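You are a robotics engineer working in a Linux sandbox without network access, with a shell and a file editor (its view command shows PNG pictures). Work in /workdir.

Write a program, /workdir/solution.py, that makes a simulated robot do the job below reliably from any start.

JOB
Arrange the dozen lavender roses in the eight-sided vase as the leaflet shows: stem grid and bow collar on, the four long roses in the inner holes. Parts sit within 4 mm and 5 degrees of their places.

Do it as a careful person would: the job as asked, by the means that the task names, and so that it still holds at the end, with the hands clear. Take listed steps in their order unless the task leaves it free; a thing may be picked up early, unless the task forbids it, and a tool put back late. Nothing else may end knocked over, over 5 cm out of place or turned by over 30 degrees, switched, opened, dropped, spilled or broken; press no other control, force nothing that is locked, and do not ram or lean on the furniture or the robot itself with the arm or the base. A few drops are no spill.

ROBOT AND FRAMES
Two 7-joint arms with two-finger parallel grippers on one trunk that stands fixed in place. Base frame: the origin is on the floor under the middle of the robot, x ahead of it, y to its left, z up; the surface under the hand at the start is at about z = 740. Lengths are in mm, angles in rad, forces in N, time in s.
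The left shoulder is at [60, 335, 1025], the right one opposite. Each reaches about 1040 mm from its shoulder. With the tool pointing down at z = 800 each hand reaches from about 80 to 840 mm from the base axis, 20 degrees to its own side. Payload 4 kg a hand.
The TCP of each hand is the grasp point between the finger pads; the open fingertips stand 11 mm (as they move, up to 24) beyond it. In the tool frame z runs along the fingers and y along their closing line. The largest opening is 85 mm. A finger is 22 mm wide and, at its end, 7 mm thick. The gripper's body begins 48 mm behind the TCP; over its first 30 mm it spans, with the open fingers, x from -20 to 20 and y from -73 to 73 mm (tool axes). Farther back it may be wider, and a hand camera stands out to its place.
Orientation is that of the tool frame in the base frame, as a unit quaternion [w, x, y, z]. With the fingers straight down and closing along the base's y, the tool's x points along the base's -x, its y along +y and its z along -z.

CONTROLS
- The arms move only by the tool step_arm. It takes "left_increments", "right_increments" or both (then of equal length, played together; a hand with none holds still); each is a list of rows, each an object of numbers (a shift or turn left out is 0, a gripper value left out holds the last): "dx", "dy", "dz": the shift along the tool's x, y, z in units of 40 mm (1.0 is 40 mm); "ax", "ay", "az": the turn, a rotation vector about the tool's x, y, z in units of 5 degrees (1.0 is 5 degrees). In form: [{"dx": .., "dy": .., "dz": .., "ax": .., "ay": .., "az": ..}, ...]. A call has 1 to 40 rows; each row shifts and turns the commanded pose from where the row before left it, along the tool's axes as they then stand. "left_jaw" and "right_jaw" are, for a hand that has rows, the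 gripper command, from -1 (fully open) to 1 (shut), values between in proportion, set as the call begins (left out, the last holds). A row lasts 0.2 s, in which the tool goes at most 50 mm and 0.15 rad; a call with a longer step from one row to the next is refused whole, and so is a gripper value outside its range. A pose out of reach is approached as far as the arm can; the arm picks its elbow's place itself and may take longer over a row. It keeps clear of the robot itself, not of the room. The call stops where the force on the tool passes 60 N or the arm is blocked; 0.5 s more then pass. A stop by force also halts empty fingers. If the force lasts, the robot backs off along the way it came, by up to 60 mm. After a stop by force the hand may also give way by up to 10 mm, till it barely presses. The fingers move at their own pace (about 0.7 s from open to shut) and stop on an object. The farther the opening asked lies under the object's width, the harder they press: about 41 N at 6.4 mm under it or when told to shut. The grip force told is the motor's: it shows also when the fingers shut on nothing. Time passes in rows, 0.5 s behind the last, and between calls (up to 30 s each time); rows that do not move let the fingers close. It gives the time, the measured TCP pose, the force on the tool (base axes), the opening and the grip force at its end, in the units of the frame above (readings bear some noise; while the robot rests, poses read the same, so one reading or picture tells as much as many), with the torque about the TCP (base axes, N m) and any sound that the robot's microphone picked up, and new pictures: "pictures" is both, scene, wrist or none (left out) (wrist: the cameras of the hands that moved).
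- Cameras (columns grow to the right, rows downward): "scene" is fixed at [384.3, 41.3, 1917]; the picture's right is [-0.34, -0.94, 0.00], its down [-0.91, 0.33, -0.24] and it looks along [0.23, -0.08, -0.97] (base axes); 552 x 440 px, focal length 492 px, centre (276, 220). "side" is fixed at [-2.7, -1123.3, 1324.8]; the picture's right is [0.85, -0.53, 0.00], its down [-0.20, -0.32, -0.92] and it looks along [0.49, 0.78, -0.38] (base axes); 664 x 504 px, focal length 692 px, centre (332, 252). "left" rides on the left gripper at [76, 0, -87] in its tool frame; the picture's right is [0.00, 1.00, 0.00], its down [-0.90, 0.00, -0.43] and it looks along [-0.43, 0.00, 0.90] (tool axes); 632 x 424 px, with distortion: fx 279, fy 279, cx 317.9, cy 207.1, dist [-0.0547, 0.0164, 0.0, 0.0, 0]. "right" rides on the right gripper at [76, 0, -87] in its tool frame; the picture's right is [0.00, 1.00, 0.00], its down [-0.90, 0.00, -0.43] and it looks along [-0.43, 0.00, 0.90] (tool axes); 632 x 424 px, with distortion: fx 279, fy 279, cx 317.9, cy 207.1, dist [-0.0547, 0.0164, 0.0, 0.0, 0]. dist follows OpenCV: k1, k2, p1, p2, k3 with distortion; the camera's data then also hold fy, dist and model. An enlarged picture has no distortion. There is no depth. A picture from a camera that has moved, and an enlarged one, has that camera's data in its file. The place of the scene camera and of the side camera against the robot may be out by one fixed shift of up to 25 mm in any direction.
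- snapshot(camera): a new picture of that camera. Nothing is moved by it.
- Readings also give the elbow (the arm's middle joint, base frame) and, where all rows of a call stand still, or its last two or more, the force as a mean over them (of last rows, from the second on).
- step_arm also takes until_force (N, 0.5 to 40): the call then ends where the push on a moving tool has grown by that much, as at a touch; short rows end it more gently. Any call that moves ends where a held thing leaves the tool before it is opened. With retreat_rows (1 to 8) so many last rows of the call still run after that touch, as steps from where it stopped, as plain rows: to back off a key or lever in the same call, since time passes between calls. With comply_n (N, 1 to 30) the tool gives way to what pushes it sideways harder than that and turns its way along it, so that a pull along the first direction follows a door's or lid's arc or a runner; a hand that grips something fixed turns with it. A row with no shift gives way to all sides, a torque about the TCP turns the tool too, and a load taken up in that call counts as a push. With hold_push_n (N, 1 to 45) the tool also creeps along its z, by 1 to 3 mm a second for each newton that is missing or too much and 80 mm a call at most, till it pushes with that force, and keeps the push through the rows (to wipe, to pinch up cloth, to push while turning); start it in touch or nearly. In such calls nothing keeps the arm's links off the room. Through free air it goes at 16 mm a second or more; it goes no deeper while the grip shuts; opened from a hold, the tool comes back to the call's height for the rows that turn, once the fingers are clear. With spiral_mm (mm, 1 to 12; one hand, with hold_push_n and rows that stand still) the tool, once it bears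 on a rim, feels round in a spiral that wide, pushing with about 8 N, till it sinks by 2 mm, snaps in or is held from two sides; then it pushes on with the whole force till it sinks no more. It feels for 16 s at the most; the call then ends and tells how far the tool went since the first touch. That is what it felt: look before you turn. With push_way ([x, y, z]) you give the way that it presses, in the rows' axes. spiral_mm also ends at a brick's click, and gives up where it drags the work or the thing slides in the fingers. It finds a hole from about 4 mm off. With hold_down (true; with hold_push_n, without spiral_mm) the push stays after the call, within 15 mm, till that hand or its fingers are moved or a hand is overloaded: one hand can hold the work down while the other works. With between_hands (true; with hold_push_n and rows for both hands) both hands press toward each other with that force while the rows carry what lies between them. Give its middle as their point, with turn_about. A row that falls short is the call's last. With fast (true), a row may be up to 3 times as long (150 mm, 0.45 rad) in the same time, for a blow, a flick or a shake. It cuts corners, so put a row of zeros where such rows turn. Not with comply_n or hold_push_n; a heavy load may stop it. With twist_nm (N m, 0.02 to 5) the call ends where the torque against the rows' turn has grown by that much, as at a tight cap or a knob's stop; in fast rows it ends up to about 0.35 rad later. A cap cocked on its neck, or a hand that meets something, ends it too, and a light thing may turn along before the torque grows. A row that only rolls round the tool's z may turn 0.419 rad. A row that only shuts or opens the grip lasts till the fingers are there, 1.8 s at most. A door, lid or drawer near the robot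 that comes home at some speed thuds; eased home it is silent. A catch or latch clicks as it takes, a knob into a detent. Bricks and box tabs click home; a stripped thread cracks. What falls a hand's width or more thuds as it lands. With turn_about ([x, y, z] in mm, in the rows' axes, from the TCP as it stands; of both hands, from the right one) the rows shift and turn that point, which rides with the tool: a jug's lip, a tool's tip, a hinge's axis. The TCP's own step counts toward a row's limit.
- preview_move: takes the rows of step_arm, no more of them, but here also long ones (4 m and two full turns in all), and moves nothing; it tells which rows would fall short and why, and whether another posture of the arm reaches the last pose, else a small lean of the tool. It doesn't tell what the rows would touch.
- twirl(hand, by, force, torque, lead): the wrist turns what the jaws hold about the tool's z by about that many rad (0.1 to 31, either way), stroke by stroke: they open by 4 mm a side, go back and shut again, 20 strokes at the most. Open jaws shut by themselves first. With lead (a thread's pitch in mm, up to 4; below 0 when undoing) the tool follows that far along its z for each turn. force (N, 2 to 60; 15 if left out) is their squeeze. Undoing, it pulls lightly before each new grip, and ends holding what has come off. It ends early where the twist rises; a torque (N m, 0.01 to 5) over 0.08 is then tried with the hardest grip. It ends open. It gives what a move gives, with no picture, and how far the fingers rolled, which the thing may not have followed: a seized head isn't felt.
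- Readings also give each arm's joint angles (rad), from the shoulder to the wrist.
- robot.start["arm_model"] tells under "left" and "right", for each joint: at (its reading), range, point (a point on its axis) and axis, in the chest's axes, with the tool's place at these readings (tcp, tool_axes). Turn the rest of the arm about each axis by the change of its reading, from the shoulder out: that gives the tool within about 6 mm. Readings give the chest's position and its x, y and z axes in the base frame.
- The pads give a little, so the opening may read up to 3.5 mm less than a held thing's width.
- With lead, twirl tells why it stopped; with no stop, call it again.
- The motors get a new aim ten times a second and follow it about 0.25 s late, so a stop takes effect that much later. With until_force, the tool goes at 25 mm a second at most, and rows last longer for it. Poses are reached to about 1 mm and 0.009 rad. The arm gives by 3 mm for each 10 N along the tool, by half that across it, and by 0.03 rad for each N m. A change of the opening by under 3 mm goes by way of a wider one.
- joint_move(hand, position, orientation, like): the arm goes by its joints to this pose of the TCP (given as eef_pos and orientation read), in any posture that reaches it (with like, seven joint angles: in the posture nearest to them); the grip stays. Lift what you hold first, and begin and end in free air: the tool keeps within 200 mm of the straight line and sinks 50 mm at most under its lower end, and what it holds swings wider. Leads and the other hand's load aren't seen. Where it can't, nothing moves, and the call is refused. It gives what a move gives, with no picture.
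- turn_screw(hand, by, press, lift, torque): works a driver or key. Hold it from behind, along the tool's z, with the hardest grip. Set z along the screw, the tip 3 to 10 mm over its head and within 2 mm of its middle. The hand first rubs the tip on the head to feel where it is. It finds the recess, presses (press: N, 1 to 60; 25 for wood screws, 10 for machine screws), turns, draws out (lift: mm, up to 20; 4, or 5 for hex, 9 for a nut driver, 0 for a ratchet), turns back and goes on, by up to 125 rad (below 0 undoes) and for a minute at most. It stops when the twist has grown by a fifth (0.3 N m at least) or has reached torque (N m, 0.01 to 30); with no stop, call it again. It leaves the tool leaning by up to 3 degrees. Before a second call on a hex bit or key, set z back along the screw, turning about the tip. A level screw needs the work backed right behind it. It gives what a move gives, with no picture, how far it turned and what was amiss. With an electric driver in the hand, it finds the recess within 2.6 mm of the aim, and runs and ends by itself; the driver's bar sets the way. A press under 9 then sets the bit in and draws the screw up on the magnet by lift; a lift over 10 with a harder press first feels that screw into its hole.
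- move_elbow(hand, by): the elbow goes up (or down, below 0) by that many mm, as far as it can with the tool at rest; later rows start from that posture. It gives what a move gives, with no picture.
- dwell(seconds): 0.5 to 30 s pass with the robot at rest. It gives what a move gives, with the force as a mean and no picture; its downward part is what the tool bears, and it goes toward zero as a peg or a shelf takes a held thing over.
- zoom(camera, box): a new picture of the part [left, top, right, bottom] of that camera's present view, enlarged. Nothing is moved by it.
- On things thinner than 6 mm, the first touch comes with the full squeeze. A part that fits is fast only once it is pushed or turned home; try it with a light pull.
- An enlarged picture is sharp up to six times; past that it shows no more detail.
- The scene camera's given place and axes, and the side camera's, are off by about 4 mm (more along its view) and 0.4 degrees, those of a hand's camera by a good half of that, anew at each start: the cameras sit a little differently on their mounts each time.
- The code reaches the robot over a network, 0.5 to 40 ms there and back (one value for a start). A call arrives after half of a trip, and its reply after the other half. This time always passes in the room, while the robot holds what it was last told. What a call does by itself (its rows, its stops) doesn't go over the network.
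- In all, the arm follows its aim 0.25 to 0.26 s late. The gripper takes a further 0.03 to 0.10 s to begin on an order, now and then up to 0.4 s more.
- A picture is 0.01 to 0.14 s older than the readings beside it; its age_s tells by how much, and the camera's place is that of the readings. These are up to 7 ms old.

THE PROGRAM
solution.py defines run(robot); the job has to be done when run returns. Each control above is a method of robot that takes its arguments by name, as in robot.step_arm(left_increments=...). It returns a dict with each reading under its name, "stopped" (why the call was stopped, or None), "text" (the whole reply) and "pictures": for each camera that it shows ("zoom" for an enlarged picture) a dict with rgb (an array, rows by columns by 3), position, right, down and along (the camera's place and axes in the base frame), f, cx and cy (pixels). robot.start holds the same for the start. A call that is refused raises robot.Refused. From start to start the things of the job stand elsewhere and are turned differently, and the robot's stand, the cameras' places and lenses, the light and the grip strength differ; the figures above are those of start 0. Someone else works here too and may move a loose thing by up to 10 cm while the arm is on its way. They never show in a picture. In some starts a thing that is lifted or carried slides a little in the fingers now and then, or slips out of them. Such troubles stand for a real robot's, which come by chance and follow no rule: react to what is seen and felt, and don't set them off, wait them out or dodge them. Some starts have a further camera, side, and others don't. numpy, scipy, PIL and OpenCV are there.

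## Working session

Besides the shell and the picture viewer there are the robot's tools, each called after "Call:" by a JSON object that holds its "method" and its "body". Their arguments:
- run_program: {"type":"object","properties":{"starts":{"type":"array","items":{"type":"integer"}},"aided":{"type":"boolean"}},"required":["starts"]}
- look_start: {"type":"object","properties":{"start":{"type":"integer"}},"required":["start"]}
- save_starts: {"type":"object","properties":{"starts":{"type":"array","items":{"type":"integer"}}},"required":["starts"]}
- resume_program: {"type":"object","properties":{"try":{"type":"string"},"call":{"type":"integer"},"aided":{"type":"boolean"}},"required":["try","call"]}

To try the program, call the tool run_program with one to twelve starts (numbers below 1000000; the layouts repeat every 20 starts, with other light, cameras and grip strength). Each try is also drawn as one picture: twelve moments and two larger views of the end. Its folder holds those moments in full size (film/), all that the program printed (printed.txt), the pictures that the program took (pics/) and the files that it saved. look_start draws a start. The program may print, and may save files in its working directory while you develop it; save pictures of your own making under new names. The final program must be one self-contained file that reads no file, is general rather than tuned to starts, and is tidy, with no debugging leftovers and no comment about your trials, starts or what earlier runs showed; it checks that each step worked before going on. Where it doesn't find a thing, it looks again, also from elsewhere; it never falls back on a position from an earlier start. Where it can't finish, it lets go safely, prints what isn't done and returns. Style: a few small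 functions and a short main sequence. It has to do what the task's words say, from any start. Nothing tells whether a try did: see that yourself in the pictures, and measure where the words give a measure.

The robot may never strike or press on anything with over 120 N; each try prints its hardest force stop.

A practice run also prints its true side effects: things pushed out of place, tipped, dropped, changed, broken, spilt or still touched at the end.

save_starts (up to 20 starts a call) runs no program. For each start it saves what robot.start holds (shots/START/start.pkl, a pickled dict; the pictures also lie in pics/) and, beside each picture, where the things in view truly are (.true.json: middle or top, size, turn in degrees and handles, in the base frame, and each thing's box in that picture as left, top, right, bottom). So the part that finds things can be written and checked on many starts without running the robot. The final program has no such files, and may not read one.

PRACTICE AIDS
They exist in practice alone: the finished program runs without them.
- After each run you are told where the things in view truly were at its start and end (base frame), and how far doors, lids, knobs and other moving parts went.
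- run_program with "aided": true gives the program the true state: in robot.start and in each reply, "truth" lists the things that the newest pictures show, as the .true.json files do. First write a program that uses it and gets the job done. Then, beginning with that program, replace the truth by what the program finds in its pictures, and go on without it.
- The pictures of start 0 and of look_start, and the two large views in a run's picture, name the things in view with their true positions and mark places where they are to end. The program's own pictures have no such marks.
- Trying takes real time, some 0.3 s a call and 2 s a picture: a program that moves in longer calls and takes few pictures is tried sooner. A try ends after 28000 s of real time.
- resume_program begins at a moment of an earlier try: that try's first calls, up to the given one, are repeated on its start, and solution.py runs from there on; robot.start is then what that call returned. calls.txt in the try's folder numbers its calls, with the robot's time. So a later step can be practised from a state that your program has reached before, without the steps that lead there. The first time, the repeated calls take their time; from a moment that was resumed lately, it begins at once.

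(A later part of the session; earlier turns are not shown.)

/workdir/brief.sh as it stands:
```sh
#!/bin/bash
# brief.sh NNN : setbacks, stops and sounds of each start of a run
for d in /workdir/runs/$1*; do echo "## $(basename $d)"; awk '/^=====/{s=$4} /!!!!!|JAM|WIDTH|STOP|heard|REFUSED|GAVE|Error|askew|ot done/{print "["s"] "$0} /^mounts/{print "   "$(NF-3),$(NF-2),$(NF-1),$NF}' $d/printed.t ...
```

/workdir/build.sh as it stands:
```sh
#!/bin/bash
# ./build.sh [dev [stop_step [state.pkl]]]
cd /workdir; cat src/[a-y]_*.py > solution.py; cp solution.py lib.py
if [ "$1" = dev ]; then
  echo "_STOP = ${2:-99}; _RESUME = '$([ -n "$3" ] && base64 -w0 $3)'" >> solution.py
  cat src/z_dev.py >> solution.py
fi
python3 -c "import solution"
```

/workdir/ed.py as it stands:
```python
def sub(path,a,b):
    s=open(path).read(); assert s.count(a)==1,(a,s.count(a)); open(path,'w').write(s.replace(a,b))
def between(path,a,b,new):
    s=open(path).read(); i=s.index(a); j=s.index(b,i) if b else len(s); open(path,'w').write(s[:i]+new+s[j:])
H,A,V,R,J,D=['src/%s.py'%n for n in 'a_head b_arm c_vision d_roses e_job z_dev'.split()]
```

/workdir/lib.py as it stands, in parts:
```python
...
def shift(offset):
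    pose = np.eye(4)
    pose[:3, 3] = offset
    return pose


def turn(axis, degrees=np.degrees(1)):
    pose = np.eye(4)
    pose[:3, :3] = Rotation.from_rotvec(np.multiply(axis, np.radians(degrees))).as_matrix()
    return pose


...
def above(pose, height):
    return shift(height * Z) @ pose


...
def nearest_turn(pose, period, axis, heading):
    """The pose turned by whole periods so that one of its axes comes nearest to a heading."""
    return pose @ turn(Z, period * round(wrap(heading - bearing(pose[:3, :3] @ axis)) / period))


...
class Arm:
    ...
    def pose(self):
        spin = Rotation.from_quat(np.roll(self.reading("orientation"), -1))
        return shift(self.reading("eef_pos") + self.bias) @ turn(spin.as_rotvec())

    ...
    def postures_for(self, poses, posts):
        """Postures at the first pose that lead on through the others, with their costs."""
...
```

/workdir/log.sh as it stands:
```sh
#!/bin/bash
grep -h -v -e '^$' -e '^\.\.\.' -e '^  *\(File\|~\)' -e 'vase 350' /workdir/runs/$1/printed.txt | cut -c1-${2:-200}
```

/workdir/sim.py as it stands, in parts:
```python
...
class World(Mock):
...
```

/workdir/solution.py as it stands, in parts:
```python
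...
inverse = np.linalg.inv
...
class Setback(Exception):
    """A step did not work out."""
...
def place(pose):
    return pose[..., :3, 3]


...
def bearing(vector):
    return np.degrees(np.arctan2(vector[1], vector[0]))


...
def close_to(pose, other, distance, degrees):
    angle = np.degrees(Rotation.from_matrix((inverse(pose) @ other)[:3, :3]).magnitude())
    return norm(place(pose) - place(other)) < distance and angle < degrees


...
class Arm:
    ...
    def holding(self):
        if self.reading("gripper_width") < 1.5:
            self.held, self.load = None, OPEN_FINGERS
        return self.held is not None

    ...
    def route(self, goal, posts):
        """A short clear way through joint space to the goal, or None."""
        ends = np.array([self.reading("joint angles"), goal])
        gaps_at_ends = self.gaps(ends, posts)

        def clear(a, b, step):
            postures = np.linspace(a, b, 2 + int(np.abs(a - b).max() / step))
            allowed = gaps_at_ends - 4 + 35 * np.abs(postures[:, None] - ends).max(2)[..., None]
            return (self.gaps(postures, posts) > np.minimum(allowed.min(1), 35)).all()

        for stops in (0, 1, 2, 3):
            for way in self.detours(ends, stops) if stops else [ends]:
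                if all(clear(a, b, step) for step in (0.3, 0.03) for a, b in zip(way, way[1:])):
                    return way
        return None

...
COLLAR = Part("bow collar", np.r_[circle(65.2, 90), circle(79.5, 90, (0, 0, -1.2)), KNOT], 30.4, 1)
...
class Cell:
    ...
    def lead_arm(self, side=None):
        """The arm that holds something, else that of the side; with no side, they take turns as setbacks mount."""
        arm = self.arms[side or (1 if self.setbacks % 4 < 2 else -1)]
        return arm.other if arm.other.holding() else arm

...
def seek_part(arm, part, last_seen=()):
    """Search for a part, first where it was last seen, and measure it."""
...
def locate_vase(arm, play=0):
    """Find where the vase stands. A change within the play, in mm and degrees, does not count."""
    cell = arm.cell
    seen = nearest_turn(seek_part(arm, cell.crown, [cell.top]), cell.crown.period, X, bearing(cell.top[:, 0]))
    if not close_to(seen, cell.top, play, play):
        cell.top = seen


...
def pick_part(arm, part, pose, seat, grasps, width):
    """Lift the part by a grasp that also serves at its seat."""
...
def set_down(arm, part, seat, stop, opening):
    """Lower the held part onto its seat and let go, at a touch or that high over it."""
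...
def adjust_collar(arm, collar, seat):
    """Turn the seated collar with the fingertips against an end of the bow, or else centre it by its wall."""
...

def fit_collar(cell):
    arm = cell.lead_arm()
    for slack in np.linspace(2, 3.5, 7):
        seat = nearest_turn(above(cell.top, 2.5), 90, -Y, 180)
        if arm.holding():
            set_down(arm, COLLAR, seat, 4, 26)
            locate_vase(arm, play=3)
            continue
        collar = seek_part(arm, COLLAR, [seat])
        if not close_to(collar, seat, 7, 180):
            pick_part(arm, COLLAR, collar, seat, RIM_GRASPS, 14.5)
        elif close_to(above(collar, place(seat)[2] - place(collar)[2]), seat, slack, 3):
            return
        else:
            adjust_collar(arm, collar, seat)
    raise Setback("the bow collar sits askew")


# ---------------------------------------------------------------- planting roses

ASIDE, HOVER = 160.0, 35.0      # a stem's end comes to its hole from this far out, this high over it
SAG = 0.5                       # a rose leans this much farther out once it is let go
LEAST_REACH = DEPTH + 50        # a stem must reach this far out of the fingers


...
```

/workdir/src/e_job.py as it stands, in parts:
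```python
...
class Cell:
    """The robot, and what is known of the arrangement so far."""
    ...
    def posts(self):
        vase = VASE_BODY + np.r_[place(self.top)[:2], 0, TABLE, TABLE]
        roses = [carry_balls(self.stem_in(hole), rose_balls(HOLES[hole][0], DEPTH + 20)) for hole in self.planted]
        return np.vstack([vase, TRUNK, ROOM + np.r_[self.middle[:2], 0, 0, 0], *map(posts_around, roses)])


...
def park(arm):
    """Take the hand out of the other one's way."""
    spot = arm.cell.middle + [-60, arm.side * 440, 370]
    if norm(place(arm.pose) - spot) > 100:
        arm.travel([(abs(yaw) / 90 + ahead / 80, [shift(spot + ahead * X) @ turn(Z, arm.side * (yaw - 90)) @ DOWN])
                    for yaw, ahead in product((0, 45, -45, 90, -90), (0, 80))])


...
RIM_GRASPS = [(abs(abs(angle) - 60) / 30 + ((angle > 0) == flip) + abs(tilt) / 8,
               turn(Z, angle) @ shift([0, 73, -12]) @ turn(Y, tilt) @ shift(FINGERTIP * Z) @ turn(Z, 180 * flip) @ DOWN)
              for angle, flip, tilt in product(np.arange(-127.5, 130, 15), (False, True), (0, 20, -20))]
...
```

```bash
cd /workdir && cat > t33.py <<'EOF'
from sim import *
def go(a):
    n,dx,dy,vx,vy=a; W=World(n,0); c=W.cell=lib.Cell(W); c.top=shift([vx,vy,6])@W.P['vase']
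    for arm in c.arms.values(): park(arm)
    seat=nearest_turn(above(c.top,2.5),90,-Y,180); pose=shift([dx-6.5,dy,0])@W.P['bow collar']; o=[]
    for arm in c.arms.values():
        G=[g for _,g in RIM_GRASPS if arm.postures_for([above(pose@g,120),pose@g],c.posts())]
        o.append(f'{arm.name} {len(G)}:')
        for T in (0,45,90,-45,-90): o.append(f'{T}:{sum(bool(arm.postures_for([above(seat@turn(Z,T)@g,110)],c.posts())) for g in G)}')
    return a,*o
from multiprocessing import Pool
with Pool(maxtasksperchild=1) as p:
    for r in p.imap(go,[(0,0,0,0,0),(0,40,0,0,0),(0,70,0,0,0),(0,100,0,0,0),(0,0,40,0,0),(0,40,40,0,0),(0,0,0,0,45),(0,0,0,0,-45),(0,0,0,25,0),(0,-25,0,0,0)]): print(*r,flush=True)
EOF
time python3 t33.py
```

```text
(0, 0, 0, 0, 0) left 8: 0:0 45:0 90:7 -45:2 -90:8 right 8: 0:3 45:8 90:8 -45:0 -90:1
(0, 40, 0, 0, 0) left 11: 0:0 45:3 90:9 -45:0 -90:6 right 12: 0:2 45:8 90:11 -45:0 -90:4
(0, 70, 0, 0, 0) left 13: 0:0 45:4 90:11 -45:0 -90:5 right 16: 0:0 45:8 90:15 -45:1 -90:5
(0, 100, 0, 0, 0) left 12: 0:0 45:6 90:12 -45:0 -90:0 right 15: 0:0 45:4 90:13 -45:0 -90:8
(0, 0, 40, 0, 0) left 13: 0:0 45:1 90:11 -45:3 -90:11 right 4: 0:1 45:4 90:4 -45:0 -90:0
(0, 40, 40, 0, 0) left 15: 0:1 45:4 90:11 -45:0 -90:10 right 5: 0:0 45:4 90:5 -45:0 -90:0
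(0, 0, 0, 0, 45) left 8: 0:3 45:4 90:8 -45:2 -90:5 right 14: 0:1 45:8 90:14 -45:0 -90:1
(0, 0, 0, 0, -45) left 14: 0:0 45:0 90:8 -45:0 -90:8 right 9: 0:3 45:6 90:7 -45:5 -90:6
(0, 0, 0, 25, 0) left 4: 0:0 45:0 90:1 -45:0 -90:3 right 4: 0:1 45:3 90:4 -45:0 -90:0
(0, -25, 0, 0, 0) left 5: 0:0 45:0 90:4 -45:2 -90:4 right 7: 0:3 45:6 90:6 -45:1 -90:1
real	0m51.039s
user	1m38.051s
sys	0m0.405s
```

```bash
cd /workdir && cat > /tmp/e.py <<'EOF'
import sys; sys.path.insert(0,'/workdir')
from ed import *
between(J,'def fit_collar','# ---------------------------------------------------------------- planting','''def fit_collar(cell):
    def landing(collar):
        """Where no hand can turn it all the way, the collar goes on a quarter turn short and is pushed round."""
        short = cell.setbacks > 3 and cell.setbacks % 2 == 0
        return seat @ turn(Z, 90 * short * np.sign(bearing((inverse(seat) @ collar)[:, 0])))

    arm = cell.lead_arm()
    for slack in np.linspace(2.3, 3.5, 12):
        seat = nearest_turn(above(cell.top, 2.5), 90, -Y, 180)
        if arm.holding():
            set_down(arm, COLLAR, landing(arm.source[1] @ arm.held), 4, 26)
            locate_vase(arm, play=3)
            continue
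        collar = seek_part(arm, COLLAR, [seat])
        if not close_to(collar, seat, 7, 181):
            pick_part(arm, COLLAR, collar, landing(collar), RIM_GRASPS, 14.5)
        elif close_to(above(collar, place(seat)[2] - place(collar)[2]), seat, slack, 3):
            return
        else:
            adjust_collar(arm, collar, seat)
    raise Setback("the bow collar sits askew")


''')
sub(A,'for stops in (0, 1, 2, 3):','for stops in (0, *(1, 2, 3) * min(1 + self.cell.setbacks, 3)):')
EOF
python3 /tmp/e.py && ./build.sh dev 3 && cat >> solution.py <<'EOF'

_fc = fit_collar
def fit_collar(cell):
    cell.setbacks += 4
    _fc(cell)
EOF
```

```text
(no output)
```

Call:
{"method": "run_program", "body": {"starts": [0,120,4], "aided": true}}

```text
start 0: the program ran to its end; ended at 505 s after 232 calls; force stops 0; side effects: none; picture: runs/034_start0/film.png
truly, at the start (base frame, mm): eight-sided vase middle [550.0, -10.0, 840.0], turned -68.0 degrees; stem grid middle [391.0, -12.0, 774.0], turned -70.0 degrees; bow collar middle [730.0, -10.0, 755.0], turned 90.0 degrees; long lavender rose middle [696.0, 362.0, 754.0], turned 180.0 degrees; long lavender rose middle [696.0, 273.0, 754.0], turned 180.0 degrees; long lavender rose middle [696.0, -293.0, 754.0], turned 180.0 degrees; long lavender rose middle [695.0, -382.0, 754.0], turned 180.0 degrees; short lavender rose middle [574.0, 318.0, 754.0], turned 0.0 degrees; short lavender rose middle [574.0, 228.0, 754.0], turned 0.0 degrees; short lavender rose middle [574.0, 168.0, 754.0], turned 0.0 degrees; short lavender rose middle [574.0, 108.0, 754.0], turned 0.0 degrees; short lavender rose middle [574.0, -128.0, 754.0], turned 0.0 degrees; short lavender rose middle [574.0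, -188.0, 754.0], turned 0.0 degrees; short lavender rose middle [574.0, -248.0, 754.0], turned 0.0 degrees; short lavender rose middle [574.0, -338.0, 754.0], turned 0.0 degrees
truly, at the end (base frame, mm): eight-sided vase middle [550.0, -10.0, 840.0], turned -68.0 degrees; stem grid middle [550.0, -10.0, 938.0], turned -68.0 degrees; bow collar middle [547.0, -14.0, 933.0], turned -67.0 degrees; long lavender rose middle [696.0, 362.0, 754.0], turned 180.0 degrees; long lavender rose middle [696.0, 273.0, 754.0], turned 180.0 degrees; long lavender rose middle [696.0, -293.0, 754.0], turned 180.0 degrees; long lavender rose middle [695.0, -382.0, 754.0], turned 180.0 degrees; short lavender rose middle [574.0, 318.0, 754.0], turned 0.0 degrees; short lavender rose middle [574.0, 228.0, 754.0], turned 0.0 degrees; short lavender rose middle [574.0, 168.0, 754.0], turned 0.0 degrees; short lavender rose middle [574.0, 108.0, 754.0], turned 0.0 degrees; short lavender rose middle [574.0, -128.0, 754.0], turned 0.0 degrees; short lavender rose middle [574.0, -188.0, 754.0], turned 0.0 degrees; short lavender rose middle [574.0, -248.0, 754.0], turned 0.0 degrees; short lavender rose middle [574.0, -338.0, 754.0], turned 0.0 degrees; folded baby t-shirt middle [563.0, -558.0, 775.0], turned -90.0 degrees

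start 120: the program ran to its end; ended at 374 s after 173 calls; force stops 0; side effects: none; picture: runs/034_start120/film.png
truly, at the start (base frame, mm): eight-sided vase middle [550.0, -10.0, 840.0], turned -68.0 degrees; stem grid middle [391.0, -12.0, 774.0], turned -70.0 degrees; bow collar middle [730.0, -10.0, 755.0], turned 90.0 degrees; long lavender rose middle [696.0, 362.0, 754.0], turned 180.0 degrees; long lavender rose middle [696.0, 273.0, 754.0], turned 180.0 degrees; long lavender rose middle [696.0, -293.0, 754.0], turned 180.0 degrees; long lavender rose middle [695.0, -382.0, 754.0], turned 180.0 degrees; short lavender rose middle [574.0, 318.0, 754.0], turned 0.0 degrees; short lavender rose middle [574.0, 228.0, 754.0], turned 0.0 degrees; short lavender rose middle [574.0, 168.0, 754.0], turned 0.0 degrees; short lavender rose middle [574.0, 108.0, 754.0], turned 0.0 degrees; short lavender rose middle [574.0, -128.0, 754.0], turned 0.0 degrees; short lavender rose middle [574.0, -188.0, 754.0], turned 0.0 degrees; short lavender rose middle [574.0, -248.0, 754.0], turned 0.0 degrees; short lavender rose middle [574.0, -338.0, 754.0], turned 0.0 degrees
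truly, at the end (base frame, mm): eight-sided vase middle [550.0, -10.0, 840.0], turned -68.0 degrees; stem grid middle [550.0, -11.0, 938.0], turned -68.0 degrees; bow collar middle [543.0, -11.0, 933.0], turned -65.0 degrees; long lavender rose middle [696.0, 362.0, 754.0], turned 180.0 degrees; long lavender rose middle [696.0, 273.0, 754.0], turned 180.0 degrees; long lavender rose middle [696.0, -293.0, 754.0], turned 180.0 degrees; long lavender rose middle [695.0, -382.0, 754.0], turned 180.0 degrees; short lavender rose middle [574.0, 318.0, 754.0], turned 0.0 degrees; short lavender rose middle [574.0, 228.0, 754.0], turned 0.0 degrees; short lavender rose middle [574.0, 168.0, 754.0], turned 0.0 degrees; short lavender rose middle [574.0, 108.0, 754.0], turned 0.0 degrees; short lavender rose middle [574.0, -128.0, 754.0], turned 0.0 degrees; short lavender rose middle [574.0, -188.0, 754.0], turned 0.0 degrees; short lavender rose middle [574.0, -248.0, 754.0], turned 0.0 degrees; short lavender rose middle [574.0, -338.0, 754.0], turned 0.0 degrees; ribbon dispenser leaflet middle [480.0, 646.0, 853.0], turned 180.0 degrees

start 4: the program ran to its end; ended at 395 s after 180 calls; force stops 0; side effects: none; picture: runs/034_start4/film.png
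truly, at the start (base frame, mm): eight-sided vase middle [550.0, 90.0, 840.0], turned -68.0 degrees; stem grid middle [392.0, 90.0, 774.0], turned -68.0 degrees; bow collar middle [730.0, 90.0, 755.0], turned 90.0 degrees; long lavender rose middle [696.0, 462.0, 754.0], turned 180.0 degrees; long lavender rose middle [696.0, 373.0, 754.0], turned 180.0 degrees; long lavender rose middle [696.0, -193.0, 754.0], turned 180.0 degrees; long lavender rose middle [696.0, -282.0, 754.0], turned 180.0 degrees; short lavender rose middle [574.0, 418.0, 754.0], turned 0.0 degrees; short lavender rose middle [574.0, 328.0, 754.0], turned 0.0 degrees; short lavender rose middle [574.0, 268.0, 754.0], turned 0.0 degrees; short lavender rose middle [574.0, 208.0, 754.0], turned 0.0 degrees; short lavender rose middle [574.0, -28.0, 754.0], turned 0.0 degrees; short lavender rose middle [574.0, -88.0, 754.0], turned 0.0 degrees; short lavender rose middle [574.0, -148.0, 754.0], turned 0.0 degrees; short lavender rose middle [574.0, -238.0, 754.0], turned 0.0 degrees
truly, at the end (base frame, mm): eight-sided vase middle [550.0, 90.0, 840.0], turned -68.0 degrees; stem grid middle [550.0, 89.0, 938.0], turned -68.0 degrees; bow collar middle [544.0, 87.0, 933.0], turned -70.0 degrees; long lavender rose middle [696.0, 462.0, 754.0], turned 180.0 degrees; long lavender rose middle [696.0, 373.0, 754.0], turned 180.0 degrees; long lavender rose middle [696.0, -193.0, 754.0], turned 180.0 degrees; long lavender rose middle [696.0, -282.0, 754.0], turned 180.0 degrees; short lavender rose middle [574.0, 418.0, 754.0], turned 0.0 degrees; short lavender rose middle [574.0, 328.0, 754.0], turned 0.0 degrees; short lavender rose middle [574.0, 268.0, 754.0], turned 0.0 degrees; short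 lavender rose middle [574.0, 208.0, 754.0], turned 0.0 degrees; short lavender rose middle [574.0, -28.0, 754.0], turned 0.0 degrees; short lavender rose middle [574.0, -88.0, 754.0], turned 0.0 degrees; short lavender rose middle [574.0, -148.0, 754.0], turned 0.0 degrees; short lavender rose middle [574.0, -238.0, 754.0], turned 0.0 degrees; folded baby t-shirt middle [563.0, -458.0, 775.0], turned -90.0 degrees
```

```bash
cd /workdir; ./brief.sh 034; ./log.sh 034_start0 150 | sed -n '/step 2 /,$p' | grep -v match_part; for s in 120 4; do ./log.sh 034_start$s 150 | sed -n '/step 2 /,$p' | grep -e 'see_part' -e TRUE -e =====; done
```

```text
## 034_start0
      1 [1] 182/83 !!!!! SETBACK the stem grid has turned in the fingers
      1 [2] 286/137 !!!!! SETBACK the left arm finds no clear way
      1 [2] 288/139 !!!!! SETBACK the left arm finds no clear way
      1 [2] 406/183 !!!!! SETBACK the right arm finds no clear way
      1 [2] 443/203 !!!!! SETBACK the right arm finds no clear way
      1 [2] 451/206 !!!!! SETBACK the left arm finds no clear way
      1 [2] 454/208 !!!!! SETBACK the left arm finds no clear way
      1 [2] 459/211 !!!!! SETBACK the right arm finds no clear way
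      1 [2] 462/213 !!!!! SETBACK the right arm finds no clear way
      1 [2] 477/218 !!!!! SETBACK the left arm finds no clear way
      1 [2] 479/220 !!!!! SETBACK the left arm finds no clear way
      1 [2] 491/225 !!!!! SETBACK the right arm finds no clear way
      1 [2] 497/228 !!!!! SETBACK the right arm finds no clear way
      1 [2] Not done: 'fit collar' and what follows it; 0 of 12 roses are in the vase.
      1    real 720 cpu 93
232 504.7 s snapshot
## 034_start120
      1 [2] 250/124 !!!!! SETBACK the left arm finds no clear way
      1 [2] 253/126 !!!!! SETBACK the left arm finds no clear way
      1    real 555 cpu 69
173 373.9 s snapshot
## 034_start4
      1    real 569 cpu 65
180 394.8 s snapshot
===== 216/100 step 2 fit_collar () <[550.6 -10.4 944.5] [22.5  0.   0. ]>
219/102 see_part  bow collar -> (<[550.6 -10.6 965.7] [114.4   0.    0. ]> 0.26)
230/108 see_part  bow collar -> (<[724.3 -10.1 769.5] [89.8  0.   0. ]> 0.92)
      TRUE rose (965,16,873 y-92 t0)
240/112 fit_part  bow collar -> (<[724.6 -10.3 771.3] [89.8  0.   0. ]> 0.75)
    243/113 glide touch False [714.8  62.2 780.9] left [-0.2 -0.1 -0.7] F [0.4 1.1 0.4] w 26.4
246/116 take left 26.50 14.50 -> <[714.8  62.3 782. ] [   7.2    0.1 -179.8]>
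      TRUE bow c(726,-12,879 y87 t2)
260/122 see_part  grid on the vase -> (<[551.1  -9.6 945.5] [22.6  0.   0. ]> 0.89)
      TRUE bow c(550,-15,1036 y20 t2)
260/124 held part <[-1.8 73.   8.4] [-79.3  -3.6 179.5]> shares (0.47 0.48 0.52 0.45)
    270/126 glide touch False [ 612.6   27.  1004.9] left [ 0.4 -0.6 -0.1] F [-0.1 -0.3  0.3] w 13.9
    271/127 glide touch False [612.2  28.2 989.8] left [ 0.3  0.2 -0.3] F [-0.5  1.3 -0.3] w 13.9
    272/128 glide touch False [612.4  28.1 977.1] left [ 0.5  0.5 -1.1] F [0.  0.5 1. ] w 13.9
    273/129 glide touch True [612.9  27.1 970.2] left [ 1.1 -0.2  5.5] F [-0.6  0.3  0.1] w 13.9
282/135 see_part  grid on the vase -> (<[550.8 -10.3 944.1] [22.5  0.   0. ]> 0.87)
      TRUE bow c(553,-16,933 y22 t0)
286/137 see_part  bow collar -> (<[551.1 -10.1 947.8] [21.9  0.   0. ]> 0.80)
286/137 adjust_collar SETBACK the left arm finds no clear way
286/137 !!!!! SETBACK the left arm finds no clear way
fit collar: the left arm finds no clear way
288/139 see_part  bow collar -> (<[551.1  -9.9 947.6] [22.1  0.   0. ]> 0.81)
288/139 adjust_collar SETBACK the left arm finds no clear way
288/139 !!!!! SETBACK the left arm finds no clear way
fit collar: the left arm finds no clear way
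305/145 see_part  bow collar -> (<[551.5  -9.8 948.2] [22.1  0.   0. ]> 0.71)
    316/148 glide touch False [636.2 -61.8 957.1] left [-0.1  0.5 -1.1] F [ 0.2 -0.2  0.3] w 0.1
    322/149 glide touch False [601.3 -95.8 957.5] left [-0.5  0.1 -0.7] F [ 0.   0.6 -0.4] w 0.1
325/151 adjust_collar right -> None
      TRUE bow c(547,-16,933 y2 t0)
330/154 see_part  bow collar -> (<[548.4  -9.6 948.4] [1.5 0.  0. ]> 0.73)
    341/157 glide touch False [609.6 -88.7 957.9] left [ 0.4 -0.  -0.4] F [0.  0.  0.5] w 0.0
    346/158 glide touch False [ 564.7 -108.   958.6] left [-0.3 -0.   0.3] F [-0.3  0.2  0.3] w 0.0
350/160 adjust_collar right -> None
355/163 see_part  bow collar -> (<[548.9  -8.2 948.4] [-20.6   0.    0. ]> 0.70)
    364/166 glide touch False [ 575.6 -104.   957.9] left [ 0.1  0.4 -0.5] F [ 0.1 -0.3  0.2] w 0.0
    369/167 glide touch False [ 526.8 -105.7  958.3] left [-0.4 -0.1 -0.1] F [ 0.5 -0.7  0.4] w 0.0
372/169 adjust_collar right -> None
      TRUE bow c(544,-13,933 y-43 t0)
376/172 see_part  bow collar -> (<[549.   -7.8 948.4] [-42.6   0.    0. ]> 0.72)
    385/175 glide touch False [ 537.9 -107.2  957.2] left [ 0.2 -0.3 -1.2] F [ 0.3 -0.6 -0.2] w 0.0
    391/176 glide touch False [492.5 -90.3 957.3] left [-0.  -0.3 -1.1] F [ 0.2 -1.2  0.2] w 0.0
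394/178 adjust_collar right -> None
      TRUE bow c(544,-10,933 y-65 t0)
406/183 see_part  bow collar -> (<[551.2  -7.2 948.4] [-65.2   0.    0. ]> 0.74)
406/183 adjust_collar SETBACK the right arm finds no clear way
406/183 !!!!! SETBACK the right arm finds no clear way
fit collar: the right arm finds no clear way
408/185 see_part  bow collar -> (<[551.5  -7.1 948.3] [-64.8   0.    0. ]> 0.74)
    417/188 glide touch False [503.4 -95.3 957.7] left [-0.2 -0.6 -0.6] F [-0.3 -0.1 -1. ] w 0.1
    419/189 glide touch False [488.2 -84.3 958.4] left [-0.  -0.1  0.1] F [ 0.9  0.  -0.1] w 0.1
422/191 adjust_collar right -> None
426/194 see_part  bow collar -> (<[552.5  -7.5 948.5] [-70.1   0.    0. ]> 0.74)
    434/197 glide touch False [456.3  20.2 957.5] left [-0.4 -0.2 -1. ] F [0.7 0.2 0.1] w 0.1
    437/198 glide touch False [453.2   1.6 957.7] left [-0.  -0.7 -0.8] F [ 0.1 -1.4  0. ] w 0.1
440/200 adjust_collar right -> None
443/203 see_part  bow collar -> (<[553.9 -11.4 948.5] [-66.9   0.    0. ]> 0.72)
443/203 adjust_collar SETBACK the right arm finds no clear way
443/203 !!!!! SETBACK the right arm finds no clear way
fit collar: the right arm finds no clear way
451/206 see_part  bow collar -> (<[553.9 -10.9 948.4] [-66.2   0.    0. ]> 0.83)
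451/206 adjust_collar SETBACK the left arm finds no clear way
451/206 !!!!! SETBACK the left arm finds no clear way
fit collar: the left arm finds no clear way
454/208 see_part  bow collar -> (<[553.8 -10.9 948.5] [-66.5   0.    0. ]> 0.83)
454/208 adjust_collar SETBACK the left arm finds no clear way
454/208 !!!!! SETBACK the left arm finds no clear way
fit collar: the left arm finds no clear way
459/211 see_part  bow collar -> (<[554.1 -10.8 948.6] [-66.7   0.    0. ]> 0.73)
459/211 adjust_collar SETBACK the right arm finds no clear way
459/211 !!!!! SETBACK the right arm finds no clear way
fit collar: the right arm finds no clear way
462/213 see_part  bow collar -> (<[554.  -11.3 948.6] [-66.5   0.    0. ]> 0.74)
462/213 adjust_collar SETBACK the right arm finds no clear way
462/213 !!!!! SETBACK the right arm finds no clear way
fit collar: the right arm finds no clear way
477/218 see_part  bow collar -> (<[553.6 -11.1 948.1] [-66.8   0.    0. ]> 0.80)
477/218 adjust_collar SETBACK the left arm finds no clear way
477/218 !!!!! SETBACK the left arm finds no clear way
fit collar: the left arm finds no clear way
479/220 see_part  bow collar -> (<[553.6 -11.1 948.1] [-66.6   0.    0. ]> 0.79)
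479/220 adjust_collar SETBACK the left arm finds no clear way
479/220 !!!!! SETBACK the left arm finds no clear way
fit collar: the left arm finds no clear way
491/225 see_part  bow collar -> (<[554.2 -11.  948.1] [-66.5   0.    0. ]> 0.80)
491/225 adjust_collar SETBACK the right arm finds no clear way
491/225 !!!!! SETBACK the right arm finds no clear way
fit collar: the right arm finds no clear way
497/228 see_part  bow collar -> (<[554.  -11.4 947.9] [-66.4   0.    0. ]> 0.72)
497/228 adjust_collar SETBACK the right arm finds no clear way
497/228 !!!!! SETBACK the right arm finds no clear way
fit collar: the right arm finds no clear way
Not done: 'fit collar' and what follows it; 0 of 12 roses are in the vase.
===== 497/228 step 2 withdraw () <[550.6 -10.4 944.5] [22.5  0.   0. ]>
mounts [('left', array([ 1. ,  1.1, -0.8]), '<[-0.2  0.6 -5.6] [-0.1 -0.  -0.3]>'), ('right', array([ 0. ,  0. , -0.1]), '<[-0.7  1.5 -2.2] [ 0.  -0.1
END eight(550,-10,840 y-68 t0) stem (550,-10,938 y-68 t0) bow c(547,-14,933 y-67 t0) long (696,362,754 y180 t88) long (696,273,754 y180 t88) long (696
===== 182/87 step 2 fit_collar () <[550.6 -10.7 944.8] [22.5  0.   0. ]>
186/89 see_part  bow collar -> (<[550.8 -11.2 967.6] [66.1  0.   0. ]> 0.28)
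196/95 see_part  bow collar -> (<[723.8 -10.6 770.3] [89.6  0.   0. ]> 0.89)
      TRUE rose (965,16,873 y-92 t0)
      TRUE bow c(726,-13,877 y87 t1)
226/109 see_part  grid on the vase -> (<[551.1 -10.5 945.7] [22.8  0.   0. ]> 0.87)
      TRUE bow c(550,-15,1034 y20 t2)
248/122 see_part  grid on the vase -> (<[550.7 -11.5 945.3] [22.5  0.   0. ]> 0.96)
      TRUE bow c(552,-16,933 y23 t0)
250/124 see_part  bow collar -> (<[549.7 -10.7 947.8] [22.6  0.   0. ]> 0.79)
253/126 see_part  bow collar -> (<[549.9 -10.7 947.9] [22.6  0.   0. ]> 0.81)
265/131 see_part  bow collar -> (<[550.3 -10.6 947.9] [23.1  0.   0. ]> 0.77)
      TRUE bow c(548,-17,933 y3 t0)
288/140 see_part  bow collar -> (<[548.3 -10.9 947.8] [2.5 0.  0. ]> 0.81)
318/151 see_part  bow collar -> (<[549.3  -9.1 947.7] [-20.   0.   0.]> 0.79)
      TRUE bow c(544,-13,933 y-43 t0)
346/161 see_part  bow collar -> (<[549.4  -8.8 947.9] [-42.6   0.    0. ]> 0.74)
373/171 see_part  bow collar -> (<[549.7  -8.8 947.9] [-65.3   0.    0. ]> 0.79)
===== 202/90 step 2 fit_collar () <[550.5  88.6 944.6] [22.4  0.   0. ]>
203/92 see_part  bow collar -> (<[549.8  88.4 965.9] [115.1   0.    0. ]> 0.22)
208/97 see_part  bow collar -> (<[723.7  89.4 769.9] [89.4  0.   0. ]> 0.92)
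      TRUE rose (958,96,873 y-91 t0)
      TRUE bow c(731,90,874 y91 t0)
239/112 see_part  grid on the vase -> (<[550.6  90.3 945.2] [22.4  0.   0. ]> 0.89)
      TRUE bow c(552,81,1034 y24 t1)
261/125 see_part  grid on the vase -> (<[550.2  88.5 944.4] [22.2  0.   0. ]> 0.92)
      TRUE bow c(552,83,933 y23 t0)
263/127 see_part  bow collar -> (<[550.5  88.6 947.8] [22.8  0.   0. ]> 0.74)
      TRUE bow c(547,83,933 y2 t0)
291/137 see_part  bow collar -> (<[547.1  89.3 947.6] [1.2 0.  0. ]> 0.81)
      TRUE bow c(544,85,933 y-22 t0)
323/148 see_part  bow collar -> (<[547.5  90.2 948.1] [-22.4   0.    0. ]> 0.78)
352/159 see_part  bow collar -> (<[548.   91.4 947.9] [-45.5   0.    0. ]> 0.76)
      TRUE bow c(544,90,933 y-70 t0)
378/169 see_part  bow collar -> (<[550.4  91.6 947.7] [-69.7   0.    0. ]> 0.81)
394/178 see_part  bow collar -> (<[550.9  88.3 947.6] [-70.5   0.    0. ]> 0.78)
```

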